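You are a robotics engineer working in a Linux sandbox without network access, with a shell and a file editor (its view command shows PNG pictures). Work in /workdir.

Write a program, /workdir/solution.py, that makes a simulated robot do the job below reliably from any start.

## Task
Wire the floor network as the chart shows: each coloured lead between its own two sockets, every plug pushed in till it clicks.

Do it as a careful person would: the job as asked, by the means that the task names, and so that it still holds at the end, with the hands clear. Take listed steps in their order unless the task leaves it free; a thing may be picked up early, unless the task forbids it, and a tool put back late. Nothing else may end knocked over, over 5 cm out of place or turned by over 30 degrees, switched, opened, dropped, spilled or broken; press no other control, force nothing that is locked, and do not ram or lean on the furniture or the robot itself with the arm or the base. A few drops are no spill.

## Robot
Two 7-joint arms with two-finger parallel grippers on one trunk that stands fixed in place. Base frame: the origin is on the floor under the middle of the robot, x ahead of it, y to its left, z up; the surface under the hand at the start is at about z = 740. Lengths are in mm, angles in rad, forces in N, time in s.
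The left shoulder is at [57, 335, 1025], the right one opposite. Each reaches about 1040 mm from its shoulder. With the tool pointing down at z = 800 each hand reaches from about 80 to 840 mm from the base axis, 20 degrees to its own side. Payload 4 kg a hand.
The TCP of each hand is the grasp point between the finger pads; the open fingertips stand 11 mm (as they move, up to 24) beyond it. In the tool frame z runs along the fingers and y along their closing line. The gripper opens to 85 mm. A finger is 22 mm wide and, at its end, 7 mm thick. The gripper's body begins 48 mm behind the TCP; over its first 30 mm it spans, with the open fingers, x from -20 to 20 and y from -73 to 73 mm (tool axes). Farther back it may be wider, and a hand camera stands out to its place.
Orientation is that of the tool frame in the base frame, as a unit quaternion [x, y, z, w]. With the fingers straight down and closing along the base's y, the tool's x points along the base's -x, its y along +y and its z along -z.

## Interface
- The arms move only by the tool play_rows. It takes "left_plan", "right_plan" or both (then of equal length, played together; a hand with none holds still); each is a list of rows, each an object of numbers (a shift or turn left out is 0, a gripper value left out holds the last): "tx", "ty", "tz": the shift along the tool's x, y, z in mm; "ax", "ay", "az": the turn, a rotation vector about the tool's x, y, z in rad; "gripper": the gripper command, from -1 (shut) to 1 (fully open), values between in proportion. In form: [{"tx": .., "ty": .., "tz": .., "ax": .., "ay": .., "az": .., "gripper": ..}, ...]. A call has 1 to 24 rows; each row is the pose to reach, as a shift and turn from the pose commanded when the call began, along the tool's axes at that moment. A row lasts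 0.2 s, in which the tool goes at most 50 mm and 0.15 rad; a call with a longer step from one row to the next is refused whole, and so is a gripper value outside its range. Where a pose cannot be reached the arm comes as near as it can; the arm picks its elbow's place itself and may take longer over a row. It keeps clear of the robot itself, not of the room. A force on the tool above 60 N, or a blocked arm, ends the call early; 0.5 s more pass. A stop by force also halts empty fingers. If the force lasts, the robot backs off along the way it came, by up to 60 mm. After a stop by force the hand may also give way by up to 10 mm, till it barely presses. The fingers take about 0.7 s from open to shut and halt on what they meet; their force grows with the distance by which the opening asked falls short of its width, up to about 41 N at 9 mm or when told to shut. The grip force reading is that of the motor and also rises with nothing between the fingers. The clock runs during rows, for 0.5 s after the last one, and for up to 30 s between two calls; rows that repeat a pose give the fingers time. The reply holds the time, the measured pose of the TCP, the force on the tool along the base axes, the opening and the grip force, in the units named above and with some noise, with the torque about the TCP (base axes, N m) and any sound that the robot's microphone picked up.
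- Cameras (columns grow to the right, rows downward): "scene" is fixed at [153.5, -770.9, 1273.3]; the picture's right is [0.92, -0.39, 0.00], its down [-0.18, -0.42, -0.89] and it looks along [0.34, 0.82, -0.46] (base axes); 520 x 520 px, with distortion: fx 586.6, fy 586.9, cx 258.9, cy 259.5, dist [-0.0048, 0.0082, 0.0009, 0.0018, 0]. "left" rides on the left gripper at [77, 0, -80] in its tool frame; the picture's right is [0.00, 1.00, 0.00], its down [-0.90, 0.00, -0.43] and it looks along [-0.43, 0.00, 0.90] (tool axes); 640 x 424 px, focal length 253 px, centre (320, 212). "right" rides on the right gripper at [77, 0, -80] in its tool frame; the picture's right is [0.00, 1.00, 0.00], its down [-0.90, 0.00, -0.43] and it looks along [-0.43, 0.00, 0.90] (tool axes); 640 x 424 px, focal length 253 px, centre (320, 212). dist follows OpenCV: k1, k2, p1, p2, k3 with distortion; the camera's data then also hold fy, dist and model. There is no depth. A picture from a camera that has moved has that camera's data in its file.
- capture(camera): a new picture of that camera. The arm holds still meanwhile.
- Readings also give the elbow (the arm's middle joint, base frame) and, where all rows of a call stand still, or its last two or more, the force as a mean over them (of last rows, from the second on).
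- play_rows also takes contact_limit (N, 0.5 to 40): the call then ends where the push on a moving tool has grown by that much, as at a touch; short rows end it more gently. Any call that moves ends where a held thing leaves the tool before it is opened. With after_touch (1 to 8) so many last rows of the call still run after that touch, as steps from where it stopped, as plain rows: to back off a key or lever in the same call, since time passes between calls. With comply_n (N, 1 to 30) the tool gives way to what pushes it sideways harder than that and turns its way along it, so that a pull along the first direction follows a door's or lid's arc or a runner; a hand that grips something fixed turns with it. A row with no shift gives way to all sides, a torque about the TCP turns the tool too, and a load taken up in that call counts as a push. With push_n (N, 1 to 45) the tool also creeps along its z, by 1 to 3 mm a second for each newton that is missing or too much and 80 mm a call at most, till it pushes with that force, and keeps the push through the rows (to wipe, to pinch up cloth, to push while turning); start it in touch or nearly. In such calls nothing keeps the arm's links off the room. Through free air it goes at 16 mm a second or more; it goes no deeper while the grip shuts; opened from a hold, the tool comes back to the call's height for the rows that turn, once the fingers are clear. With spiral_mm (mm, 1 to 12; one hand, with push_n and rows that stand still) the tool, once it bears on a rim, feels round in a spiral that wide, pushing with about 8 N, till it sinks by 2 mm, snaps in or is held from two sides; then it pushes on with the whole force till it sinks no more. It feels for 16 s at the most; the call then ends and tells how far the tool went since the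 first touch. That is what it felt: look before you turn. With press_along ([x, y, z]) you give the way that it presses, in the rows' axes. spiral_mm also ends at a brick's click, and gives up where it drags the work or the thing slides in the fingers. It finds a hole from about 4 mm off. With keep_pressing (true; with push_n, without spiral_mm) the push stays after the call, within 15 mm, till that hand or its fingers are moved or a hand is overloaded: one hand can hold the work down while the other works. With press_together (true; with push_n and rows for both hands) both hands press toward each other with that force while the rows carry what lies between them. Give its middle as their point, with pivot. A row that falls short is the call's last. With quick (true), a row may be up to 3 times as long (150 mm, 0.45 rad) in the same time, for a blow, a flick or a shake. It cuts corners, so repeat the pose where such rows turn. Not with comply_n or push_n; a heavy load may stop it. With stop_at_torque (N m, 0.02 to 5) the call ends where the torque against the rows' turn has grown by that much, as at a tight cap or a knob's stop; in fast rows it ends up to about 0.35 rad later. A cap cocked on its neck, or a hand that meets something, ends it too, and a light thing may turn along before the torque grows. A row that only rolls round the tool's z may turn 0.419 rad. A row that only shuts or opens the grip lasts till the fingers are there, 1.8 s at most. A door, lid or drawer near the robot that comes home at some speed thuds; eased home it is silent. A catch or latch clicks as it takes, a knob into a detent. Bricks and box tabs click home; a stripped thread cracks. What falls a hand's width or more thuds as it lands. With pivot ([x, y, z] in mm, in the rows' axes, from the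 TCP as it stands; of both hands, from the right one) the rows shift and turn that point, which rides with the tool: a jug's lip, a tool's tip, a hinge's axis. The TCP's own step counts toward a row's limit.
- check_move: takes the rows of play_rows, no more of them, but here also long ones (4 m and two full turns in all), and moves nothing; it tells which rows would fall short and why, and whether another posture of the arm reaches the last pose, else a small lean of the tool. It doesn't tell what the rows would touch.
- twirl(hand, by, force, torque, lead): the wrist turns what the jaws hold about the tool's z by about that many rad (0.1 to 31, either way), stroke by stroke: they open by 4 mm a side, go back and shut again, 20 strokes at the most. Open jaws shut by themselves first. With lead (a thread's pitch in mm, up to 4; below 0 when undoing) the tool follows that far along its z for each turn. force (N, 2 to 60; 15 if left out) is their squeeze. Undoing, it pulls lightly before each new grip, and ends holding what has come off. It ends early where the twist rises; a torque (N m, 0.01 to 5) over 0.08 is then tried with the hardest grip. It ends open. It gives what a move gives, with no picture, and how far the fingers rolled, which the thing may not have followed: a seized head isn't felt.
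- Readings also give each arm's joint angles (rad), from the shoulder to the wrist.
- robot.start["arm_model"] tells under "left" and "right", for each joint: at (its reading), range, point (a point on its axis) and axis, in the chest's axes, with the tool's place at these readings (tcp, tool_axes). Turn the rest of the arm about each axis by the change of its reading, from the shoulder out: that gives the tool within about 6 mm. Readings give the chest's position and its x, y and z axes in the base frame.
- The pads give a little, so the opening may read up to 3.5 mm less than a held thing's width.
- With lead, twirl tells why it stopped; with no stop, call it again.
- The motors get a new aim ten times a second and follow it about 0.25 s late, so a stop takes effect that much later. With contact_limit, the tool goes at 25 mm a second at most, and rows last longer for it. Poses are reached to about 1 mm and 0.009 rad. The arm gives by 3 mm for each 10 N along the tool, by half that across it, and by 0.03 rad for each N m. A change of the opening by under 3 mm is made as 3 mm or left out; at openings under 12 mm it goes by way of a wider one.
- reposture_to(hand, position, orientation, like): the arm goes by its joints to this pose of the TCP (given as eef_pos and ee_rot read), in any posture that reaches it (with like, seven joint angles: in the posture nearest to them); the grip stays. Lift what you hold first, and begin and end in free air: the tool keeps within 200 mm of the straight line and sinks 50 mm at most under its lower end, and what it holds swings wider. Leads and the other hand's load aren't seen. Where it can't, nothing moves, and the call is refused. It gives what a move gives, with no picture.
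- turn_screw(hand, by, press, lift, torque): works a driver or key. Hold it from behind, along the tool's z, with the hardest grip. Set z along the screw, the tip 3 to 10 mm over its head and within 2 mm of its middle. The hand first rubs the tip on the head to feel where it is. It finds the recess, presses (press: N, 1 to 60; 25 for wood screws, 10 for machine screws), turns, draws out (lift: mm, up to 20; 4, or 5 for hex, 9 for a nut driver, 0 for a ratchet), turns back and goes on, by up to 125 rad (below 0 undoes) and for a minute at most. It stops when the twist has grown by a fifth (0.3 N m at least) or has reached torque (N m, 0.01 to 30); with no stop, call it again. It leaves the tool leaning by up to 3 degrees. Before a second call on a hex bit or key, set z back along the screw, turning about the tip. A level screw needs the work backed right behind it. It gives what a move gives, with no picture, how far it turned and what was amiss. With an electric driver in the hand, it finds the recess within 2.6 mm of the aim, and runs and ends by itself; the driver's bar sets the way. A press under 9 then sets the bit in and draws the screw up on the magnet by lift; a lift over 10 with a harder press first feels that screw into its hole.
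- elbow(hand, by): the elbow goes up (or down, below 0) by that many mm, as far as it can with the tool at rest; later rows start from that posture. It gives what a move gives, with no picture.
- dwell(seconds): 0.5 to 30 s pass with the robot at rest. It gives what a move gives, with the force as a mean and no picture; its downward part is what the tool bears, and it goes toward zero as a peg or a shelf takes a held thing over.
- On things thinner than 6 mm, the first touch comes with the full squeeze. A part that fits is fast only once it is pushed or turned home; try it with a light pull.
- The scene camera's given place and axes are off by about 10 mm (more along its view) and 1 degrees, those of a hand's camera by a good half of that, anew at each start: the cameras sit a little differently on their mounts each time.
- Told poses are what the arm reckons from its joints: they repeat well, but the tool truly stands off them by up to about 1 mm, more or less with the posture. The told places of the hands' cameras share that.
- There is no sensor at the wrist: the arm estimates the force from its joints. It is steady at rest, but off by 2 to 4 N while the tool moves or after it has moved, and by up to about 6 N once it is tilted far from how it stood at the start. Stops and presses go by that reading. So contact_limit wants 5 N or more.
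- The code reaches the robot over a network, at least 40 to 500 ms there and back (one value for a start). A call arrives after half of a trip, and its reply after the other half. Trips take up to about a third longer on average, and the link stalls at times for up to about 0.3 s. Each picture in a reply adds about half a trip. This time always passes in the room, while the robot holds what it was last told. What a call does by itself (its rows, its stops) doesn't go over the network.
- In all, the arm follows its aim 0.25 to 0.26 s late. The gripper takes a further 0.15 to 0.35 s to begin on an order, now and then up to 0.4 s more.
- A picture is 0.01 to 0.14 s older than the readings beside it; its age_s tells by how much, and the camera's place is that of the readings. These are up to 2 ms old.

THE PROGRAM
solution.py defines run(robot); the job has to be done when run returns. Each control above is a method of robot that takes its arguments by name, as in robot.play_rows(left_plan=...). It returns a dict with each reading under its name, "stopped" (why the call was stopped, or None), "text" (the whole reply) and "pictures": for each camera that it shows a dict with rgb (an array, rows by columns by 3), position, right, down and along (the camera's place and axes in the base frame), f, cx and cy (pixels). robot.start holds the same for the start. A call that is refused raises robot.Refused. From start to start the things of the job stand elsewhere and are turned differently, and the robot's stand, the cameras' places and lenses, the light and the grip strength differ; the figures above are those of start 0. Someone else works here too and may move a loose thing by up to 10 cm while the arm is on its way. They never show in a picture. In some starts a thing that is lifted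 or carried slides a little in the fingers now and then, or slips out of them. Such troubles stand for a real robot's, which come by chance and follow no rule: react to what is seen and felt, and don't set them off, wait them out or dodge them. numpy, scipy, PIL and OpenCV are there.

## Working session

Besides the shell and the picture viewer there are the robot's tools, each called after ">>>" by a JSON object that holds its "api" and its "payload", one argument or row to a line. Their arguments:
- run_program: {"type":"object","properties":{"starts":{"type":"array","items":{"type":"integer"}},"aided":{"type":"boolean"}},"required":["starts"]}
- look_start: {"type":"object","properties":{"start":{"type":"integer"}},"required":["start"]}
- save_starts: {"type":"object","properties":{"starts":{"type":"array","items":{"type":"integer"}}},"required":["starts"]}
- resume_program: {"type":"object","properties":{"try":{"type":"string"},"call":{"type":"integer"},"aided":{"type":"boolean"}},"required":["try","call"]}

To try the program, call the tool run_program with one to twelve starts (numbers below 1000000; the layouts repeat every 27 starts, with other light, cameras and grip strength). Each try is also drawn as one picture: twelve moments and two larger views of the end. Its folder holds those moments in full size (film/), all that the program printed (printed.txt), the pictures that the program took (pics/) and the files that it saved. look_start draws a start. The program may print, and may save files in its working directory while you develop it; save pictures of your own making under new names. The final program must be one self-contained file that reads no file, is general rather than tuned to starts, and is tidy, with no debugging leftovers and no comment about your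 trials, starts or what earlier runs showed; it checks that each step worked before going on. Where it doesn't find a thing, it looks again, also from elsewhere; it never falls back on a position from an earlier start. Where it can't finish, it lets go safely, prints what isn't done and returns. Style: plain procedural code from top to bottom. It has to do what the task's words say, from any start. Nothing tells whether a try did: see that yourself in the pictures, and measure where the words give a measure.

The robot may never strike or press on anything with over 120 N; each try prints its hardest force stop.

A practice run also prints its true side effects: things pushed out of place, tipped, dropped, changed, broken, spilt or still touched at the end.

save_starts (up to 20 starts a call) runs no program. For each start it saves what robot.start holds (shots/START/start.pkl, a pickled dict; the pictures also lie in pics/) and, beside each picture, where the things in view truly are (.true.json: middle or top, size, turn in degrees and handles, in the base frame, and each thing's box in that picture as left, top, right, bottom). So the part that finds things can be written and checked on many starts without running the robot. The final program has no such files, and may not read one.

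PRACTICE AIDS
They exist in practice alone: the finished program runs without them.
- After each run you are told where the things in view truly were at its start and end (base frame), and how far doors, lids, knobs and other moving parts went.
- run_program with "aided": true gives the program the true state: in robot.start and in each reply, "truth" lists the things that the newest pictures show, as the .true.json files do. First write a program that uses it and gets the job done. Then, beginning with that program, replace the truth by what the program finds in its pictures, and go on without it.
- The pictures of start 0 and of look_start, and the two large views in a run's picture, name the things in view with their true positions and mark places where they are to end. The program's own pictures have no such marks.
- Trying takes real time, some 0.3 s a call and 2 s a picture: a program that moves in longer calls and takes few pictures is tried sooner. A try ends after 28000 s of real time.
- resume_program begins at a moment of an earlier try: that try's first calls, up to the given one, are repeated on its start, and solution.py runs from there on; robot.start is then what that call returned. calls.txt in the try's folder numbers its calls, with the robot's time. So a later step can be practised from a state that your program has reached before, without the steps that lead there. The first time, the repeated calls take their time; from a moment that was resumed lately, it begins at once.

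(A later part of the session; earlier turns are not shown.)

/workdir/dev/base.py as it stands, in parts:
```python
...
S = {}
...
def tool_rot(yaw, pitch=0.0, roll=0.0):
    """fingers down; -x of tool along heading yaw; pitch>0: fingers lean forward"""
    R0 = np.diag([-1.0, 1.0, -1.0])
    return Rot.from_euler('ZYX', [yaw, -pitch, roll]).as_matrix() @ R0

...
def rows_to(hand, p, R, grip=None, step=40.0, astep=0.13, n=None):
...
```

>>> {"api": "resume_program", "payload": {
  "try": "005_start0",
  "call": 12,
  "aided": true
}}

```text
start 0: the program ran to its end; ended at 47 s after 21 calls; force stops 0; side effects: net white lead a is still touched; picture: runs/007_start0/film.png
truly, at the start (base frame, mm): red lead middle [363.0, 169.0, 743.0]; red plug middle [346.0, 436.0, 747.0], turned 4.0 degrees; red plug middle [371.0, -98.0, 747.0], turned 179.0 degrees; green lead middle [402.0, -46.0, 743.0]; green plug middle [385.0, 222.0, 747.0], turned 2.0 degrees; green plug middle [405.0, -313.0, 747.0], turned 179.0 degrees; yellow lead middle [523.0, -58.0, 743.0]; yellow plug middle [529.0, 209.0, 747.0], turned -1.0 degrees; yellow plug middle [517.0, -326.0, 747.0], turned 179.0 degrees; blue lead middle [460.0, 66.0, 743.0]; blue plug middle [416.0, 330.0, 747.0], turned 9.0 degrees; blue plug middle [504.0, -198.0, 747.0], turned -171.0 degrees; white lead middle [498.0, 151.0, 743.0]; white plug middle [491.0, 419.0, 747.0], turned 1.0 degrees; white plug middle [505.0, -116.0, 747.0], turned -179.0 degrees; wiring chart middle [813.0, 288.0, 862.0], turned -86.0 degrees
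truly, at the end (base frame, mm): red lead middle [363.0, 169.0, 743.0]; red plug middle [346.0, 436.0, 747.0], turned 4.0 degrees; red plug middle [371.0, -98.0, 747.0], turned 179.0 degrees; green lead middle [402.0, -46.0, 743.0]; green plug middle [385.0, 222.0, 747.0], turned 2.0 degrees; green plug middle [405.0, -313.0, 747.0], turned 179.0 degrees; yellow lead middle [523.0, -58.0, 743.0]; yellow plug middle [529.0, 209.0, 747.0], turned -1.0 degrees; yellow plug middle [517.0, -326.0, 747.0], turned 179.0 degrees; blue lead middle [436.0, 57.0, 743.0]; blue plug middle [413.0, 318.0, 747.0], turned -8.0 degrees; blue plug middle [504.0, -199.0, 747.0], turned -171.0 degrees; white lead middle [466.0, 85.0, 751.0]; white plug middle [553.0, 246.0, 783.0], turned -86.0 degrees; white plug middle [513.0, -158.0, 747.0], turned 176.0 degrees; wiring chart middle [813.0, 288.0, 862.0], turned -86.0 degrees
the left tool went since the first touch', 'stopped in row 4 (left hand)', 'truth', 'pictures']
   play left 3 {} t 31.9 pos [556.9, 247.6, 801.2] F [3.8, 0.7, -0.4] w 14.5 40.8 stop None [] 1.9 []
None
   play left 3 {} t 33.2 pos [551.8, 247.1, 801.1] F [0.7, 0.3, 0.4] w 14.5 40.7 stop None [] 2.6 []
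None
   play left 3 {} t 34.4 pos [547.5, 246.7, 801.1] F [-0.1, 0.3, 0.3] w 14.5 40.8 stop None [] 3.1 []
None
   play left 3 {} t 35.6 pos [543.4, 246.7, 801.3] F [0.9, 0.0, 0.6] w 14.5 40.7 stop None [] 2.7 []
None
   play left 1 {} t 36.4 pos [546.6, 247.9, 798.1] F [-0.3, -0.6, 0.4] w 14.5 41.0 stop None [] 2.2 []
   play left 1 {} t 37.3 pos [546.2, 247.0, 796.6] F [-0.3, -0.3, 0.5] w 14.5 41.0 stop None [] 2.0 []
   play left 4 {'push_n': 25, 'spiral_mm': 4, 'press_along': [-0.9951958737026373, -0.0018230437115078037, 0.09788692188883251]} t 41.5 pos [565.1, 248.3, 800.7] F [0.1, 0.1, -0.9] w 14.5 40.4 stop stopped in row 4 (left hand): it sank and bears again, or is held from two sides; the commanded pose is now the measured one [] 12.0 []
['time_s: 41.5', 'left_eef_pos: [565.1, 248.3, 800.7]', 'left_ee_rot: [-0.039, 0.999, -0.003, -0.004]', 'left_force: [0.1, 0.1, -0.9]', 'left_mean force: [-10.92, -0.74, 3.34]', 'left_torque: [-0.05, 0.22, 0.16]', 'left_width: 14.5', 'left_grip_force: 40.4', 'left_joint angles: [-0.253, 0.894, -0.712, 1.569, 0.668, 0.944, 2.381]', 'left_elbow: [373.1, 417.9, 1292.0]', "left joints allow a turn about the tool's z of: [0.873, -6.283]", 'the left tool went since the first touch: [13.6, 0.5, 3.5]', 'heard: snap', 'stopped in row 4 (left hand): it sank and bears again, or is held from two sides; the commanded pose is now the measured one'] ['stopped', 'text', 'time_s', 'the left tool went since the first touch', 'heard', 'stopped in row 4 (left hand)', 'truth', 'pictures']
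   play left 3 {} t 42.7 pos [564.9, 248.3, 800.5] F [5.8, -0.6, -1.9] w 14.5 40.8 stop None [] 1.6 []
None
   play left 3 {} t 44.0 pos [564.8, 248.3, 800.5] F [13.0, -0.4, -5.4] w 14.5 40.7 stop None [] 2.3 []
None
   play left 3 {} t 45.2 pos [553.3, 247.6, 801.7] F [0.8, 0.7, 0.2] w 14.5 41.4 stop None [] 3.1 []
pop
   play left 3 {} t 46.5 pos [549.7, 247.0, 802.1] F [1.2, 0.0, 0.3] w 14.5 40.3 stop None [] 2.6 []
None
-2 -2 0: err0 [-0.4  0.2] depth 8.7 u 0.6 z -0.1 F [-7.17, 0.37, -0.08] None
2.5 2 0: err0 [-0.   0.8] depth 9.2 u 0.9 z 0.1 F [-4.71, 1.12, 0.65] None
0 0 0.1: err0 [ 0.7 -0.8] depth 14.8 u 1.0 z -0.0 F [-10.92, -0.74, 3.34] snap
```

```bash
cd /workdir; cat runs/007_start0/printed.txt
```

```text
   play left 1 {} t 15.0 pos [548.0, 250.2, 798.2] F [-0.3, -0.2, 0.1] w 14.5 41.2 stop None [] 2.2 []
   play left 1 {} t 15.9 pos [547.6, 250.2, 798.7] F [-0.3, -0.5, -0.2] w 14.5 41.0 stop None [] 1.9 []
   play left 4 {'push_n': 9, 'spiral_mm': 4, 'press_along': [-0.9999810632327539, 0.002178497441156248, 0.005755634177905125]} t 21.1 pos [559.0, 247.9, 800.7] F [0.3, 1.5, -0.9] w 14.5 40.6 stop stopped in row 4 (left hand): it sank and bears again, or is held from two sides; the commanded pose is now the measured one [] 13.3 []
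['time_s: 21.1', 'left_eef_pos: [559.0, 247.9, 800.7]', 'left_ee_rot: [-0.04, 0.999, 0.002, -0.005]', 'left_force: [0.3, 1.5, -0.9]', 'left_mean force: [-7.17, 0.37, -0.08]', 'left_torque: [-0.13, 0.19, 0.21]', 'left_width: 14.5', 'left_grip_force: 40.6', 'left_joint angles: [-0.244, 0.883, -0.707, 1.587, 0.67, 0.941, 2.367]', 'left_elbow: [370.9, 414.9, 1295.0]', "left joints allow a turn about the tool's z of: [1.047, -6.283]", 'the left tool went since the first touch: [7.4, -2.2, 2.9]', 'stopped in row 4 (left hand): it sank and bears again, or is held from two sides; the commanded pose is now the measured one'] ['stopped', 'text', 'time_s', 'the left tool went since the first touch', 'stopped in row 4 (left hand)', 'truth', 'pictures']
   play left 3 {} t 22.3 pos [555.1, 247.5, 800.8] F [2.5, 1.3, -0.1] w 14.5 41.5 stop None [] 2.8 []
None
   play left 3 {} t 23.5 pos [551.4, 246.6, 801.0] F [1.3, 1.2, -0.1] w 14.5 40.8 stop None [] 2.3 []
None
   play left 3 {} t 24.8 pos [547.0, 246.2, 800.6] F [1.5, 1.3, 1.0] w 14.5 40.7 stop None [] 3.1 []
None
   play left 3 {} t 26.0 pos [543.1, 246.6, 801.2] F [2.0, 1.2, 0.9] w 14.5 40.7 stop None [] 3.2 []
None
   play left 1 {} t 26.9 pos [548.6, 245.2, 802.1] F [0.2, 1.1, 0.6] w 14.5 40.3 stop None [] 1.9 []
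   play left 1 {} t 27.7 pos [548.7, 245.4, 803.3] F [0.2, 0.9, 0.4] w 14.5 40.8 stop None [] 2.1 []
   play left 4 {'push_n': 9, 'spiral_mm': 4, 'press_along': [-0.9999926084454934, 0.00016952857442077782, 0.003841134525168932]} t 30.7 pos [559.8, 247.8, 801.3] F [1.1, 0.2, -1.5] w 14.5 41.2 stop stopped in row 4 (left hand): it sank and bears again, or is held from two sides; the commanded pose is now the measured one [] 7.2 []
['time_s: 30.7', 'left_eef_pos: [559.8, 247.8, 801.3]', 'left_ee_rot: [-0.04, 0.999, 0.0, -0.011]', 'left_force: [1.1, 0.2, -1.5]', 'left_mean force: [-4.71, 1.12, 0.65]', 'left_torque: [-0.08, 0.05, -0.06]', 'left_width: 14.5', 'left_grip_force: 41.2', 'left_joint angles: [-0.248, 0.89, -0.712, 1.573, 0.661, 0.958, 2.379]', 'left_elbow: [373.1, 415.9, 1293.0]', "left joints allow a turn about the tool's z of: [1.047, -6.283]", 'the left tool went since the first touch: [7.5, 2.1, -1.6]', 'stopped in row 4 (left hand): it sank and bears again, or is held from two sides; the commanded pose is now the measured one'] ['stopped', 'text', 'time_s', 'the left tool went since the first touch', 'stopped in row 4 (left hand)', 'truth', 'pictures']
   play left 3 {} t 31.9 pos [556.9, 247.6, 801.2] F [3.8, 0.7, -0.4] w 14.5 40.8 stop None [] 1.9 []
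None
   play left 3 {} t 33.2 pos [551.8, 247.1, 801.1] F [0.7, 0.3, 0.4] w 14.5 40.7 stop None [] 2.6 []
None
   play left 3 {} t 34.4 pos [547.5, 246.7, 801.1] F [-0.1, 0.3, 0.3] w 14.5 40.8 stop None [] 3.1 []
None
   play left 3 {} t 35.6 pos [543.4, 246.7, 801.3] F [0.9, 0.0, 0.6] w 14.5 40.7 stop None [] 2.7 []
None
   play left 1 {} t 36.4 pos [546.6, 247.9, 798.1] F [-0.3, -0.6, 0.4] w 14.5 41.0 stop None [] 2.2 []
   play left 1 {} t 37.3 pos [546.2, 247.0, 796.6] F [-0.3, -0.3, 0.5] w 14.5 41.0 stop None [] 2.0 []
   play left 4 {'push_n': 25, 'spiral_mm': 4, 'press_along': [-0.9951958737026373, -0.0018230437115078037, 0.09788692188883251]} t 41.5 pos [565.1, 248.3, 800.7] F [0.1, 0.1, -0.9] w 14.5 40.4 stop stopped in row 4 (left hand): it sank and bears again, or is held from two sides; the commanded pose is now the measured one [] 12.0 []
['time_s: 41.5', 'left_eef_pos: [565.1, 248.3, 800.7]', 'left_ee_rot: [-0.039, 0.999, -0.003, -0.004]', 'left_force: [0.1, 0.1, -0.9]', 'left_mean force: [-10.92, -0.74, 3.34]', 'left_torque: [-0.05, 0.22, 0.16]', 'left_width: 14.5', 'left_grip_force: 40.4', 'left_joint angles: [-0.253, 0.894, -0.712, 1.569, 0.668, 0.944, 2.381]', 'left_elbow: [373.1, 417.9, 1292.0]', "left joints allow a turn about the tool's z of: [0.873, -6.283]", 'the left tool went since the first touch: [13.6, 0.5, 3.5]', 'heard: snap', 'stopped in row 4 (left hand): it sank and bears again, or is held from two sides; the commanded pose is now the measured one'] ['stopped', 'text', 'time_s', 'the left tool went since the first touch', 'heard', 'stopped in row 4 (left hand)', 'truth', 'pictures']
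   play left 3 {} t 42.7 pos [564.9, 248.3, 800.5] F [5.8, -0.6, -1.9] w 14.5 40.8 stop None [] 1.6 []
None
   play left 3 {} t 44.0 pos [564.8, 248.3, 800.5] F [13.0, -0.4, -5.4] w 14.5 40.7 stop None [] 2.3 []
None
   play left 3 {} t 45.2 pos [553.3, 247.6, 801.7] F [0.8, 0.7, 0.2] w 14.5 41.4 stop None [] 3.1 []
pop
   play left 3 {} t 46.5 pos [549.7, 247.0, 802.1] F [1.2, 0.0, 0.3] w 14.5 40.3 stop None [] 2.6 []
None
-2 -2 0: err0 [-0.4  0.2] depth 8.7 u 0.6 z -0.1 F [-7.17, 0.37, -0.08] None
2.5 2 0: err0 [-0.   0.8] depth 9.2 u 0.9 z 0.1 F [-4.71, 1.12, 0.65] None
0 0 0.1: err0 [ 0.7 -0.8] depth 14.8 u 1.0 z -0.0 F [-10.92, -0.74, 3.34] snap
```

```bash
cd /workdir; cat > dev/e6.py <<'EOF'
def both(robot, goals, grip=None):
    n = max(len(rows_to(h, *goals[h], step=45, astep=0.14)) for h in goals)
    plans = {h + '_plan': (lambda r: r + r[-1:])(rows_to(h, *goals[h], grip=grip, n=n)) for h in goals}
    S['r'] = r = robot.play_rows(**plans)
    print(n, r['time_s'], r['stopped'], r['left_eef_pos'], r['right_eef_pos'], [l for l in r['text'].split('\n') if 'short' in l or 'reach' in l])
def run(robot):
    S['r'] = robot.start
    out = []
    for x, y, z, yaw, pitch, roll in [(440, 220, 990, 0, 0.1, 0), (450, 220, 890, -0.5, 0.3, 0), (450, 220, 880, 0.1, 0.5, 0), (470, 200, 880, 0.5, 0, 0.3), (480, 230, 890, 1.4, 0.1, 0)]:
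        both(robot, {h: ([x, s * y, z], tool_rot(s * yaw, pitch, s * roll)) for h, s in (('left', 1), ('right', -1))}, -1.0)
        for h in ('left', 'right'):
            q = robot.capture(camera=h)
            out.append(dict(hand=h, pic=q['pictures'][h], reading={k: v for k, v in S['r'].items() if k.startswith(h)}, truth=q.get('truth')))
    pickle.dump(dict(views=out, arm=robot.start['arm_model']), open('survey.pkl', 'wb'))
EOF
cat dev/base.py dev/e6.py > solution.py
```

```text
(no output)
```

>>> {"api": "run_program", "payload": {
  "starts": [1,2,3,5,7,12,13,14,17,19,23,25],
  "aided": true
}}

```text
start 1: the program ran to its end; ended at 12 s after 15 calls; force stops 0; side effects: none; picture: runs/008_start1/film.png
truly, at the start (base frame, mm): red lead middle [484.0, 307.0, 743.0]; red plug middle [491.0, 574.0, 747.0], turned -1.0 degrees; red plug middle [479.0, 40.0, 747.0], turned 179.0 degrees; green lead middle [525.0, 85.0, 743.0]; green plug middle [491.0, 350.0, 747.0], turned 7.0 degrees; green plug middle [558.0, -181.0, 747.0], turned -173.0 degrees; yellow lead middle [601.0, 19.0, 743.0]; yellow plug middle [545.0, 280.0, 747.0], turned 12.0 degrees; yellow plug middle [656.0, -243.0, 747.0], turned -168.0 degrees; blue lead middle [682.0, 324.0, 743.0]; blue plug middle [661.0, 591.0, 747.0], turned 5.0 degrees; blue plug middle [703.0, 58.0, 747.0], turned -175.0 degrees; white lead middle [648.0, 178.0, 743.0]; white plug middle [624.0, 445.0, 747.0], turned 5.0 degrees; white plug middle [671.0, -88.0, 747.0], turned -175.0 degrees
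truly, at the end (base frame, mm): red lead middle [484.0, 307.0, 743.0]; red plug middle [491.0, 574.0, 747.0], turned -1.0 degrees; red plug middle [479.0, 40.0, 747.0], turned 179.0 degrees; green lead middle [525.0, 85.0, 743.0]; green plug middle [491.0, 350.0, 747.0], turned 7.0 degrees; green plug middle [558.0, -181.0, 747.0], turned -173.0 degrees; yellow lead middle [601.0, 19.0, 743.0]; yellow plug middle [545.0, 280.0, 747.0], turned 12.0 degrees; yellow plug middle [656.0, -243.0, 747.0], turned -168.0 degrees; blue lead middle [682.0, 324.0, 743.0]; blue plug middle [661.0, 591.0, 747.0], turned 5.0 degrees; blue plug middle [703.0, 58.0, 747.0], turned -175.0 degrees; white lead middle [648.0, 178.0, 743.0]; white plug middle [624.0, 445.0, 747.0], turned 5.0 degrees; white plug middle [671.0, -88.0, 747.0], turned -175.0 degrees
4 1.8 None [439.4, 219.2, 990.2] [439.8, -220.6, 990.1] []
4 3.7 None [450.2, 220.4, 889.7] [450.3, -219.1, 890.4] []
5 6.2 None [450.4, 220.0, 880.1] [450.6, -219.9, 879.5] []
6 8.6 None [469.6, 199.9, 880.0] [469.5, -199.8, 879.7] []
7 11.1 None [479.9, 230.3, 890.2] [480.2, -230.5, 890.7] []

start 2: the program ran to its end; ended at 14 s after 15 calls; force stops 0; side effects: none; picture: runs/008_start2/film.png
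truly, at the start (base frame, mm): red lead middle [500.0, 353.0, 744.0]; red plug middle [446.0, 613.0, 747.0], turned 6.0 degrees; red plug middle [607.0, 111.0, 747.0], turned -148.0 degrees; green lead middle [504.0, 164.0, 743.0]; green plug middle [436.0, 423.0, 747.0], turned 13.0 degrees; green plug middle [559.0, -97.0, 747.0], turned -176.0 degrees; yellow lead middle [514.0, 109.0, 744.0]; yellow plug middle [527.0, 375.0, 747.0], turned 1.0 degrees; yellow plug middle [518.0, -157.0, 747.0], turned -169.0 degrees; blue lead middle [592.0, 139.0, 743.0]; blue plug middle [556.0, 405.0, 747.0], turned 8.0 degrees; blue plug middle [628.0, -126.0, 747.0], turned -172.0 degrees; white lead middle [643.0, 194.0, 743.0]; white plug middle [621.0, 460.0, 747.0], turned 5.0 degrees; white plug middle [664.0, -73.0, 747.0], turned -175.0 degrees
truly, at the end (base frame, mm): red lead middle [500.0, 353.0, 744.0]; red plug middle [446.0, 613.0, 747.0], turned 6.0 degrees; red plug middle [607.0, 111.0, 747.0], turned -148.0 degrees; green lead middle [504.0, 164.0, 743.0]; green plug middle [436.0, 423.0, 747.0], turned 13.0 degrees; green plug middle [559.0, -97.0, 747.0], turned -176.0 degrees; yellow lead middle [514.0, 109.0, 744.0]; yellow plug middle [527.0, 375.0, 747.0], turned 1.0 degrees; yellow plug middle [518.0, -157.0, 747.0], turned -169.0 degrees; blue lead middle [592.0, 139.0, 743.0]; blue plug middle [556.0, 405.0, 747.0], turned 8.0 degrees; blue plug middle [628.0, -126.0, 747.0], turned -172.0 degrees; white lead middle [643.0, 194.0, 743.0]; white plug middle [621.0, 460.0, 747.0], turned 5.0 degrees; white plug middle [664.0, -73.0, 747.0], turned -175.0 degrees
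8 2.7 None [440.2, 219.7, 990.4] [439.2, -219.6, 990.3] []
4 4.6 None [449.9, 219.7, 889.5] [450.4, -219.9, 889.8] []
5 6.5 None [450.4, 220.3, 880.0] [450.7, -220.4, 880.4] []
6 13.1 None [469.6, 199.6, 880.5] [465.8, -203.1, 879.8] ['right hand out of reach, approached as far as the arm can: row 6 (row 6: the arm would meet the other arm; short by 5.0 mm and 0.122 rad)']
8 14.1 None [470.6, 203.7, 881.2] [465.8, -203.4, 879.8] ['right hand out of reach, approached as far as the arm can: row 1 (row 1: the arm would meet the other arm; short by 4.0 mm and 0.122 rad)']

start 3: the program ran to its end; ended at 17 s after 15 calls; force stops 0; side effects: none; picture: runs/008_start3/film.png
truly, at the start (base frame, mm): red lead middle [412.0, 95.0, 743.0]; red plug middle [483.0, 352.0, 747.0], turned -13.0 degrees; red plug middle [343.0, -164.0, 747.0], turned 165.0 degrees; green lead middle [402.0, -10.0, 743.0]; green plug middle [445.0, 255.0, 747.0], turned -6.0 degrees; green plug middle [357.0, -274.0, 747.0], turned 170.0 degrees; yellow lead middle [416.0, -117.0, 743.0]; yellow plug middle [499.0, 134.0, 747.0], turned -29.0 degrees; yellow plug middle [379.0, -381.0, 747.0], turned 175.0 degrees; blue lead middle [523.0, 86.0, 743.0]; blue plug middle [603.0, 341.0, 747.0], turned -17.0 degrees; blue plug middle [447.0, -171.0, 747.0], turned 163.0 degrees; white lead middle [522.0, -115.0, 743.0]; white plug middle [563.0, 150.0, 747.0], turned -10.0 degrees; white plug middle [483.0, -379.0, 747.0], turned 171.0 degrees
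truly, at the end (base frame, mm): red lead middle [412.0, 95.0, 743.0]; red plug middle [483.0, 352.0, 747.0], turned -13.0 degrees; red plug middle [343.0, -164.0, 747.0], turned 165.0 degrees; green lead middle [402.0, -10.0, 743.0]; green plug middle [445.0, 255.0, 747.0], turned -6.0 degrees; green plug middle [357.0, -274.0, 747.0], turned 170.0 degrees; yellow lead middle [416.0, -117.0, 743.0]; yellow plug middle [499.0, 134.0, 747.0], turned -29.0 degrees; yellow plug middle [379.0, -381.0, 747.0], turned 175.0 degrees; blue lead middle [523.0, 86.0, 743.0]; blue plug middle [603.0, 341.0, 747.0], turned -17.0 degrees; blue plug middle [447.0, -171.0, 747.0], turned 163.0 degrees; white lead middle [522.0, -115.0, 743.0]; white plug middle [563.0, 150.0, 747.0], turned -10.0 degrees; white plug middle [483.0, -379.0, 747.0], turned 171.0 degrees; separator leaflet middle [767.0, -288.0, 873.0], turned 82.0 degrees
3 1.5 None [439.5, 220.2, 990.1] [439.7, -220.2, 990.3] []
4 4.6 None [450.5, 220.2, 890.1] [449.8, -220.0, 890.1] []
5 8.3 None [449.6, 219.4, 880.0] [450.4, -219.5, 879.6] []
6 12.1 None [469.9, 200.4, 879.9] [469.4, -200.8, 879.7] []
7 15.8 None [480.2, 230.4, 889.5] [480.5, -228.9, 891.1] []

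start 5: the program ran to its end; ended at 16 s after 15 calls; force stops 0; side effects: none; picture: runs/008_start5/film.png
truly, at the start (base frame, mm): red lead middle [313.0, 116.0, 743.0]; red plug middle [283.0, 382.0, 747.0], turned 6.0 degrees; red plug middle [342.0, -150.0, 747.0], turned -174.0 degrees; green lead middle [373.0, -128.0, 743.0]; green plug middle [363.0, 139.0, 747.0], turned 2.0 degrees; green plug middle [383.0, -395.0, 747.0], turned -178.0 degrees; yellow lead middle [438.0, -50.0, 745.0]; yellow plug middle [378.0, 210.0, 747.0], turned 13.0 degrees; yellow plug middle [496.0, -310.0, 747.0], turned -165.0 degrees; blue lead middle [405.0, 84.0, 744.0]; blue plug middle [327.0, 340.0, 747.0], turned 16.0 degrees; blue plug middle [479.0, -173.0, 747.0], turned -164.0 degrees; white lead middle [547.0, 171.0, 743.0]; white plug middle [524.0, 437.0, 747.0], turned 5.0 degrees; white plug middle [570.0, -96.0, 747.0], turned -175.0 degrees; separator leaflet middle [814.0, -182.0, 873.0], turned 97.0 degrees
truly, at the end (base frame, mm): red lead middle [313.0, 116.0, 743.0]; red plug middle [283.0, 382.0, 747.0], turned 6.0 degrees; red plug middle [342.0, -150.0, 747.0], turned -174.0 degrees; green lead middle [373.0, -128.0, 743.0]; green plug middle [363.0, 139.0, 747.0], turned 2.0 degrees; green plug middle [383.0, -395.0, 747.0], turned -178.0 degrees; yellow lead middle [438.0, -50.0, 745.0]; yellow plug middle [378.0, 210.0, 747.0], turned 13.0 degrees; yellow plug middle [496.0, -310.0, 747.0], turned -165.0 degrees; blue lead middle [405.0, 84.0, 744.0]; blue plug middle [327.0, 340.0, 747.0], turned 16.0 degrees; blue plug middle [479.0, -173.0, 747.0], turned -164.0 degrees; white lead middle [547.0, 171.0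, 743.0]; white plug middle [524.0, 437.0, 747.0], turned 5.0 degrees; white plug middle [570.0, -96.0, 747.0], turned -175.0 degrees; wiring chart middle [771.0, 242.0, 862.0], turned -87.0 degrees
3 1.6 None [439.4, 219.4, 990.4] [439.4, -220.8, 989.7] []
4 4.5 None [450.4, 221.0, 889.5] [450.2, -219.6, 890.4] []
5 8.0 None [450.1, 219.6, 880.5] [450.6, -219.5, 879.9] []
6 11.6 None [469.7, 200.0, 879.6] [470.3, -200.2, 880.2] []
7 15.0 None [480.5, 230.3, 890.4] [479.1, -230.2, 889.5] []

start 7: the program ran to its end; ended at 14 s after 15 calls; force stops 0; side effects: none; picture: runs/008_start7/film.png
truly, at the start (base frame, mm): red lead middle [373.0, 337.0, 743.0]; red plug middle [361.0, 604.0, 747.0], turned 2.0 degrees; red plug middle [386.0, 70.0, 747.0], turned -178.0 degrees; green lead middle [412.0, 227.0, 744.0]; green plug middle [325.0, 473.0, 747.0], turned 34.0 degrees; green plug middle [442.0, -37.0, 747.0], turned -175.0 degrees; yellow lead middle [555.0, -15.0, 743.0]; yellow plug middle [552.0, 250.0, 747.0], turned 9.0 degrees; yellow plug middle [562.0, -282.0, 747.0], turned -174.0 degrees; blue lead middle [519.0, 286.0, 744.0]; blue plug middle [513.0, 554.0, 747.0], turned 2.0 degrees; blue plug middle [506.0, 20.0, 747.0], turned 169.0 degrees; white lead middle [541.0, 76.0, 744.0]; white plug middle [483.0, 336.0, 747.0], turned 12.0 degrees; white plug middle [597.0, -184.0, 747.0], turned -169.0 degrees; wiring chart middle [777.0, 443.0, 862.0], turned -70.0 degrees
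truly, at the end (base frame, mm): red lead middle [373.0, 337.0, 743.0]; red plug middle [361.0, 604.0, 747.0], turned 2.0 degrees; red plug middle [386.0, 70.0, 747.0], turned -178.0 degrees; green lead middle [412.0, 227.0, 744.0]; green plug middle [325.0, 473.0, 747.0], turned 34.0 degrees; green plug middle [442.0, -37.0, 747.0], turned -175.0 degrees; yellow lead middle [555.0, -15.0, 743.0]; yellow plug middle [552.0, 250.0, 747.0], turned 9.0 degrees; yellow plug middle [562.0, -282.0, 747.0], turned -174.0 degrees; blue lead middle [519.0, 286.0, 744.0]; blue plug middle [513.0, 554.0, 747.0], turned 2.0 degrees; blue plug middle [506.0, 20.0, 747.0], turned 169.0 degrees; white lead middle [541.0, 76.0, 744.0]; white plug middle [483.0, 336.0, 747.0], turned 12.0 degrees; white plug middle [597.0, -184.0, 747.0], turned -169.0 degrees; wiring chart middle [777.0, 443.0, 862.0], turned -70.0 degrees
6 2.7 None [439.8, 220.0, 990.2] [439.9, -220.0, 990.0] []
4 5.5 None [450.1, 220.5, 889.4] [450.2, -220.6, 890.0] []
5 8.2 None [450.0, 220.4, 880.2] [449.8, -219.1, 879.8] []
6 11.4 None [469.8, 199.4, 880.1] [470.3, -200.7, 879.5] []
7 13.1 None [471.5, 208.1, 881.9] [473.9, -208.7, 882.8] ['left hand out of reach, approached as far as the arm can: row 2 (row 2: joint 6, 7 at its end (1 is at the shoulder); short by 2.0 mm and 0.07 rad)']

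start 12: the program ran to its end; ended at 11 s after 15 calls; force stops 0; side effects: none; picture: runs/008_start12/film.png
truly, at the start (base frame, mm): red lead middle [415.0, -112.0, 743.0]; red plug middle [450.0, 153.0, 747.0], turned -7.0 degrees; red plug middle [380.0, -378.0, 747.0], turned 172.0 degrees; green lead middle [429.0, -222.0, 743.0]; green plug middle [455.0, 43.0, 747.0], turned 3.0 degrees; green plug middle [371.0, -482.0, 747.0], turned 168.0 degrees; yellow lead middle [534.0, -360.0, 744.0]; yellow plug middle [525.0, -94.0, 747.0], turned -1.0 degrees; yellow plug middle [533.0, -626.0, 747.0], turned 178.0 degrees; blue lead middle [494.0, -149.0, 743.0]; blue plug middle [511.0, 118.0, 747.0], turned 1.0 degrees; blue plug middle [438.0, -408.0, 747.0], turned 159.0 degrees; white lead middle [546.0, -279.0, 743.0]; white plug middle [643.0, -29.0, 747.0], turned -21.0 degrees; white plug middle [449.0, -528.0, 747.0], turned 158.0 degrees; separator leaflet middle [800.0, -522.0, 873.0], turned 78.0 degrees
truly, at the end (base frame, mm): red lead middle [415.0, -112.0, 743.0]; red plug middle [450.0, 153.0, 747.0], turned -7.0 degrees; red plug middle [380.0, -378.0, 747.0], turned 172.0 degrees; green lead middle [429.0, -222.0, 743.0]; green plug middle [455.0, 43.0, 747.0], turned 3.0 degrees; green plug middle [371.0, -482.0, 747.0], turned 168.0 degrees; yellow lead middle [534.0, -360.0, 744.0]; yellow plug middle [525.0, -94.0, 747.0], turned -1.0 degrees; yellow plug middle [533.0, -626.0, 747.0], turned 178.0 degrees; blue lead middle [494.0, -149.0, 743.0]; blue plug middle [511.0, 118.0, 747.0], turned 1.0 degrees; blue plug middle [438.0, -408.0, 747.0], turned 159.0 degrees; white lead middle [546.0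, -279.0, 743.0]; white plug middle [643.0, -29.0, 747.0], turned -21.0 degrees; white plug middle [449.0, -528.0, 747.0], turned 158.0 degrees; wiring chart middle [886.0, -62.0, 862.0], turned -100.0 degrees
6 2.0 None [439.4, 220.4, 989.7] [438.9, -220.1, 989.9] []
4 4.0 None [450.6, 219.5, 890.2] [450.9, -219.8, 890.4] []
5 6.2 None [449.5, 219.4, 880.6] [450.5, -220.7, 880.9] []
6 8.9 None [469.9, 200.3, 879.1] [469.9, -199.2, 879.5] []
7 10.9 None [473.0, 208.9, 882.5] [471.2, -207.0, 881.3] ['right hand out of reach, approached as far as the arm can: row 2 (row 2: joint 6, 7 at its end (1 is at the shoulder); short by 2.0 mm and 0.07 rad)']

start 13: the program ran to its end; ended at 13 s after 15 calls; force stops 0; side effects: none; picture: runs/008_start13/film.png
truly, at the start (base frame, mm): red lead middle [459.0, 86.0, 743.0]; red plug middle [503.0, 349.0, 747.0], turned -7.0 degrees; red plug middle [384.0, -170.0, 747.0], turned 157.0 degrees; green lead middle [496.0, -30.0, 744.0]; green plug middle [563.0, 227.0, 747.0], turned -23.0 degrees; green plug middle [407.0, -275.0, 747.0], turned 142.0 degrees; yellow lead middle [429.0, -141.0, 743.0]; yellow plug middle [549.0, 96.0, 747.0], turned -19.0 degrees; yellow plug middle [306.0, -379.0, 747.0], turned 153.0 degrees; blue lead middle [638.0, 135.0, 744.0]; blue plug middle [750.0, 377.0, 747.0], turned -22.0 degrees; blue plug middle [487.0, -82.0, 752.0], turned 131.0 degrees; white lead middle [554.0, -83.0, 743.0]; white plug middle [616.0, 177.0, 747.0], turned -14.0 degrees; white plug middle [490.0, -343.0, 747.0], turned 166.0 degrees; separator leaflet middle [790.0, -368.0, 873.0], turned 76.0 degrees
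truly, at the end (base frame, mm): red lead middle [459.0, 86.0, 743.0]; red plug middle [503.0, 349.0, 747.0], turned -7.0 degrees; red plug middle [384.0, -170.0, 747.0], turned 157.0 degrees; green lead middle [496.0, -30.0, 744.0]; green plug middle [563.0, 227.0, 747.0], turned -23.0 degrees; green plug middle [407.0, -275.0, 747.0], turned 142.0 degrees; yellow lead middle [429.0, -141.0, 743.0]; yellow plug middle [549.0, 96.0, 747.0], turned -19.0 degrees; yellow plug middle [306.0, -379.0, 747.0], turned 153.0 degrees; blue lead middle [638.0, 135.0, 744.0]; blue plug middle [750.0, 377.0, 747.0], turned -22.0 degrees; blue plug middle [487.0, -82.0, 752.0], turned 131.0 degrees; white lead middle [554.0, -83.0, 743.0]; white plug middle [616.0, 177.0, 747.0], turned -14.0 degrees; white plug middle [490.0, -343.0, 747.0], turned 166.0 degrees; separator leaflet middle [790.0, -368.0, 873.0], turned 76.0 degrees
4 1.6 None [439.9, 220.2, 990.5] [439.8, -220.0, 990.1] []
4 3.8 None [450.9, 219.5, 889.4] [450.3, -220.0, 889.8] []
5 6.6 None [449.7, 220.3, 880.0] [450.1, -219.8, 879.9] []
6 9.4 None [470.4, 199.3, 880.4] [469.7, -200.0, 880.0] []
7 12.4 None [479.4, 231.0, 890.4] [479.8, -230.3, 890.3] []

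start 14: the program ran to its end; ended at 13 s after 15 calls; force stops 0; side effects: none; picture: runs/008_start14/film.png
truly, at the start (base frame, mm): red lead middle [371.0, 18.0, 743.0]; red plug middle [394.0, 285.0, 747.0], turned -6.0 degrees; red plug middle [365.0, -249.0, 747.0], turned -176.0 degrees; green lead middle [364.0, -194.0, 743.0]; green plug middle [403.0, 71.0, 747.0], turned -8.0 degrees; green plug middle [326.0, -459.0, 747.0], turned 172.0 degrees; yellow lead middle [498.0, -360.0, 743.0]; yellow plug middle [555.0, -99.0, 747.0], turned -12.0 degrees; yellow plug middle [440.0, -621.0, 747.0], turned 168.0 degrees; blue lead middle [436.0, -114.0, 743.0]; blue plug middle [420.0, 153.0, 747.0], turned 3.0 degrees; blue plug middle [452.0, -381.0, 747.0], turned -177.0 degrees; white lead middle [546.0, -263.0, 743.0]; white plug middle [578.0, 3.0, 747.0], turned -7.0 degrees; white plug middle [515.0, -529.0, 747.0], turned 173.0 degrees; separator leaflet middle [772.0, -429.0, 873.0], turned 82.0 degrees
truly, at the end (base frame, mm): red lead middle [371.0, 18.0, 743.0]; red plug middle [394.0, 285.0, 747.0], turned -6.0 degrees; red plug middle [365.0, -249.0, 747.0], turned -176.0 degrees; green lead middle [364.0, -194.0, 743.0]; green plug middle [403.0, 71.0, 747.0], turned -8.0 degrees; green plug middle [326.0, -459.0, 747.0], turned 172.0 degrees; yellow lead middle [498.0, -360.0, 743.0]; yellow plug middle [555.0, -99.0, 747.0], turned -12.0 degrees; yellow plug middle [440.0, -621.0, 747.0], turned 168.0 degrees; blue lead middle [436.0, -114.0, 743.0]; blue plug middle [420.0, 153.0, 747.0], turned 3.0 degrees; blue plug middle [452.0, -381.0, 747.0], turned -177.0 degrees; white lead middle [546.0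, -263.0, 743.0]; white plug middle [578.0, 3.0, 747.0], turned -7.0 degrees; white plug middle [515.0, -529.0, 747.0], turned 173.0 degrees; separator leaflet middle [772.0, -429.0, 873.0], turned 82.0 degrees
5 2.0 None [439.6, 220.1, 989.9] [439.6, -220.1, 990.2] []
4 4.4 None [450.5, 219.4, 890.5] [449.9, -219.3, 889.6] []
5 7.0 None [449.8, 220.5, 879.7] [450.6, -220.3, 880.4] []
6 9.7 None [469.7, 200.0, 880.0] [469.7, -199.9, 879.2] []
7 12.4 None [481.1, 229.7, 890.4] [479.7, -230.3, 890.5] []

start 17: the program ran to its end; ended at 12 s after 15 calls; force stops 0; side effects: none; picture: runs/008_start17/film.png
truly, at the start (base frame, mm): red lead middle [408.0, 240.0, 743.0]; red plug middle [371.0, 505.0, 747.0], turned 8.0 degrees; red plug middle [445.0, -24.0, 747.0], turned -172.0 degrees; green lead middle [455.0, 64.0, 743.0]; green plug middle [418.0, 329.0, 747.0], turned 8.0 degrees; green plug middle [493.0, -201.0, 747.0], turned -172.0 degrees; yellow lead middle [614.0, -64.0, 743.0]; yellow plug middle [510.0, 182.0, 747.0], turned 23.0 degrees; yellow plug middle [719.0, -310.0, 747.0], turned -157.0 degrees; blue lead middle [565.0, 243.0, 743.0]; blue plug middle [455.0, 487.0, 747.0], turned 24.0 degrees; blue plug middle [676.0, 0.0, 747.0], turned -156.0 degrees; white lead middle [584.0, 109.0, 743.0]; white plug middle [470.0, 351.0, 747.0], turned 25.0 degrees; white plug middle [699.0, -133.0, 747.0], turned -155.0 degrees; wiring chart middle [836.0, 412.0, 862.0], turned -72.0 degrees
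truly, at the end (base frame, mm): red lead middle [408.0, 240.0, 743.0]; red plug middle [371.0, 505.0, 747.0], turned 8.0 degrees; red plug middle [445.0, -24.0, 747.0], turned -172.0 degrees; green lead middle [455.0, 64.0, 743.0]; green plug middle [418.0, 329.0, 747.0], turned 8.0 degrees; green plug middle [493.0, -201.0, 747.0], turned -172.0 degrees; yellow lead middle [614.0, -64.0, 743.0]; yellow plug middle [510.0, 182.0, 747.0], turned 23.0 degrees; yellow plug middle [719.0, -310.0, 747.0], turned -157.0 degrees; blue lead middle [565.0, 243.0, 743.0]; blue plug middle [455.0, 487.0, 747.0], turned 24.0 degrees; blue plug middle [676.0, 0.0, 747.0], turned -156.0 degrees; white lead middle [584.0, 109.0, 743.0]; white plug middle [470.0, 351.0, 747.0], turned 25.0 degrees; white plug middle [699.0, -133.0, 747.0], turned -155.0 degrees; wiring chart middle [836.0, 412.0, 862.0], turned -72.0 degrees
4 1.8 None [440.0, 219.6, 989.4] [439.8, -220.4, 990.1] []
4 4.0 None [449.5, 220.2, 890.3] [450.4, -220.0, 890.0] []
5 6.6 None [450.2, 220.2, 879.9] [448.9, -220.3, 880.2] []
6 9.7 None [469.9, 199.3, 880.3] [470.5, -200.3, 879.0] []
7 11.2 None [471.1, 207.8, 882.2] [473.3, -208.9, 883.5] ['left hand out of reach, approached as far as the arm can: row 2 (row 2: joint 6, 7 at its end (1 is at the shoulder); short by 2.0 mm and 0.07 rad)']

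start 19: the program ran to its end; ended at 12 s after 15 calls; force stops 0; side effects: none; picture: runs/008_start19/film.png
truly, at the start (base frame, mm): red lead middle [439.0, 309.0, 743.0]; red plug middle [415.0, 576.0, 747.0], turned 5.0 degrees; red plug middle [463.0, 43.0, 747.0], turned -175.0 degrees; green lead middle [509.0, 180.0, 743.0]; green plug middle [445.0, 440.0, 747.0], turned 14.0 degrees; green plug middle [572.0, -80.0, 747.0], turned -166.0 degrees; yellow lead middle [722.0, 3.0, 743.0]; yellow plug middle [669.0, 263.0, 747.0], turned 15.0 degrees; yellow plug middle [722.0, -261.0, 747.0], turned 173.0 degrees; blue lead middle [557.0, 212.0, 743.0]; blue plug middle [494.0, 472.0, 747.0], turned 14.0 degrees; blue plug middle [619.0, -48.0, 747.0], turned -166.0 degrees; white lead middle [662.0, 171.0, 743.0]; white plug middle [642.0, 436.0, 747.0], turned 4.0 degrees; white plug middle [692.0, -93.0, 747.0], turned -176.0 degrees
truly, at the end (base frame, mm): red lead middle [439.0, 309.0, 743.0]; red plug middle [415.0, 576.0, 747.0], turned 5.0 degrees; red plug middle [463.0, 43.0, 747.0], turned -175.0 degrees; green lead middle [509.0, 180.0, 743.0]; green plug middle [445.0, 440.0, 747.0], turned 14.0 degrees; green plug middle [572.0, -80.0, 747.0], turned -166.0 degrees; yellow lead middle [722.0, 3.0, 743.0]; yellow plug middle [669.0, 263.0, 747.0], turned 15.0 degrees; yellow plug middle [722.0, -261.0, 747.0], turned 173.0 degrees; blue lead middle [557.0, 212.0, 743.0]; blue plug middle [494.0, 472.0, 747.0], turned 14.0 degrees; blue plug middle [619.0, -48.0, 747.0], turned -166.0 degrees; white lead middle [662.0, 171.0, 743.0]; white plug middle [642.0, 436.0, 747.0], turned 4.0 degrees; white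 plug middle [692.0, -93.0, 747.0], turned -176.0 degrees
5 1.9 None [440.1, 219.5, 990.2] [440.2, -220.9, 990.3] []
4 4.3 None [449.6, 220.0, 889.8] [449.6, -219.3, 889.7] []
5 6.7 None [450.0, 220.3, 880.1] [449.9, -219.8, 879.5] []
6 9.0 None [470.3, 200.1, 879.9] [470.3, -199.9, 880.4] []
7 11.4 None [479.8, 230.4, 890.5] [480.6, -230.0, 890.1] []

start 23: the program ran to its end; ended at 10 s after 15 calls; force stops 0; side effects: none; picture: runs/008_start23/film.png
truly, at the start (base frame, mm): red lead middle [430.0, 226.0, 743.0]; red plug middle [450.0, 492.0, 747.0], turned -4.0 degrees; red plug middle [410.0, -41.0, 747.0], turned 176.0 degrees; green lead middle [511.0, 98.0, 743.0]; green plug middle [567.0, 360.0, 747.0], turned -13.0 degrees; green plug middle [459.0, -164.0, 747.0], turned 168.0 degrees; yellow lead middle [494.0, -156.0, 744.0]; yellow plug middle [399.0, 86.0, 749.0], turned 37.0 degrees; yellow plug middle [518.0, -420.0, 747.0], turned -179.0 degrees; blue lead middle [595.0, 197.0, 743.0]; blue plug middle [580.0, 464.0, 747.0], turned 3.0 degrees; blue plug middle [601.0, -70.0, 747.0], turned 178.0 degrees; white lead middle [609.0, -32.0, 743.0]; white plug middle [563.0, 232.0, 747.0], turned 10.0 degrees; white plug middle [651.0, -296.0, 747.0], turned -172.0 degrees
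truly, at the end (base frame, mm): red lead middle [430.0, 226.0, 743.0]; red plug middle [450.0, 492.0, 747.0], turned -4.0 degrees; red plug middle [410.0, -41.0, 747.0], turned 176.0 degrees; green lead middle [511.0, 98.0, 743.0]; green plug middle [567.0, 360.0, 747.0], turned -13.0 degrees; green plug middle [459.0, -164.0, 747.0], turned 168.0 degrees; yellow lead middle [494.0, -156.0, 744.0]; yellow plug middle [399.0, 86.0, 749.0], turned 37.0 degrees; yellow plug middle [518.0, -420.0, 747.0], turned -179.0 degrees; blue lead middle [595.0, 197.0, 743.0]; blue plug middle [580.0, 464.0, 747.0], turned 3.0 degrees; blue plug middle [601.0, -70.0, 747.0], turned 178.0 degrees; white lead middle [609.0, -32.0, 743.0]; white plug middle [563.0, 232.0, 747.0], turned 10.0 degrees; white plug middle [651.0, -296.0, 747.0], turned -172.0 degrees; wiring chart middle [871.0, 224.0, 862.0], turned -95.0 degrees
3 1.4 None [439.6, 219.9, 990.2] [439.2, -219.7, 989.2] []
4 3.1 None [450.0, 219.4, 890.1] [450.5, -220.7, 890.9] []
5 5.4 None [450.1, 220.5, 880.1] [449.9, -219.2, 880.1] []
6 7.7 None [469.4, 200.0, 879.8] [470.8, -200.2, 879.4] []
7 10.1 None [480.2, 230.5, 889.6] [480.2, -230.6, 890.4] []

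start 25: the program ran to its end; ended at 16 s after 15 calls; force stops 0; side effects: none; picture: runs/008_start25/film.png
truly, at the start (base frame, mm): red lead middle [332.0, 147.0, 743.0]; red plug middle [317.0, 414.0, 747.0], turned 3.0 degrees; red plug middle [348.0, -120.0, 747.0], turned -176.0 degrees; green lead middle [398.0, -99.0, 743.0]; green plug middle [370.0, 165.0, 747.0], turned -4.0 degrees; green plug middle [458.0, -359.0, 747.0], turned -166.0 degrees; yellow lead middle [489.0, -64.0, 748.0]; yellow plug middle [395.0, 183.0, 747.0], turned -49.0 degrees; yellow plug middle [623.0, -295.0, 747.0], turned -91.0 degrees; blue lead middle [516.0, -10.0, 743.0]; blue plug middle [501.0, 257.0, 747.0], turned 2.0 degrees; blue plug middle [525.0, -277.0, 747.0], turned -177.0 degrees; white lead middle [498.0, -57.0, 744.0]; white plug middle [461.0, 199.0, 747.0], turned -11.0 degrees; white plug middle [567.0, -311.0, 747.0], turned -173.0 degrees; wiring chart middle [728.0, 298.0, 862.0], turned -77.0 degrees
truly, at the end (base frame, mm): red lead middle [332.0, 147.0, 743.0]; red plug middle [317.0, 414.0, 747.0], turned 3.0 degrees; red plug middle [348.0, -120.0, 747.0], turned -176.0 degrees; green lead middle [398.0, -99.0, 743.0]; green plug middle [370.0, 165.0, 747.0], turned -4.0 degrees; green plug middle [458.0, -359.0, 747.0], turned -166.0 degrees; yellow lead middle [489.0, -64.0, 748.0]; yellow plug middle [395.0, 183.0, 747.0], turned -49.0 degrees; yellow plug middle [623.0, -295.0, 747.0], turned -91.0 degrees; blue lead middle [516.0, -10.0, 743.0]; blue plug middle [501.0, 257.0, 747.0], turned 2.0 degrees; blue plug middle [525.0, -277.0, 747.0], turned -177.0 degrees; white lead middle [498.0, -57.0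, 744.0]; white plug middle [461.0, 199.0, 747.0], turned -11.0 degrees; white plug middle [567.0, -311.0, 747.0], turned -173.0 degrees; wiring chart middle [728.0, 298.0, 862.0], turned -77.0 degrees
3 1.5 None [439.6, 219.9, 990.2] [439.9, -220.0, 990.3] []
4 4.4 None [450.9, 219.9, 890.0] [449.8, -220.5, 889.7] []
5 7.9 None [449.9, 219.8, 879.6] [449.9, -219.9, 879.7] []
6 11.4 None [470.2, 199.8, 879.7] [470.2, -200.6, 880.0] []
7 14.8 None [479.5, 230.2, 891.0] [480.3, -229.8, 890.5] []
```

```bash
cd /workdir; ls runs; df -h . | tail -1
```

```text
003_start0
004_start0
005_start0
006_start0
007_start0
008_start1
008_start12
008_start13
008_start14
008_start17
008_start19
008_start2
008_start23
008_start25
008_start3
008_start5
008_start7
/dev/vda        252G  1.8G   80G   3% /
```

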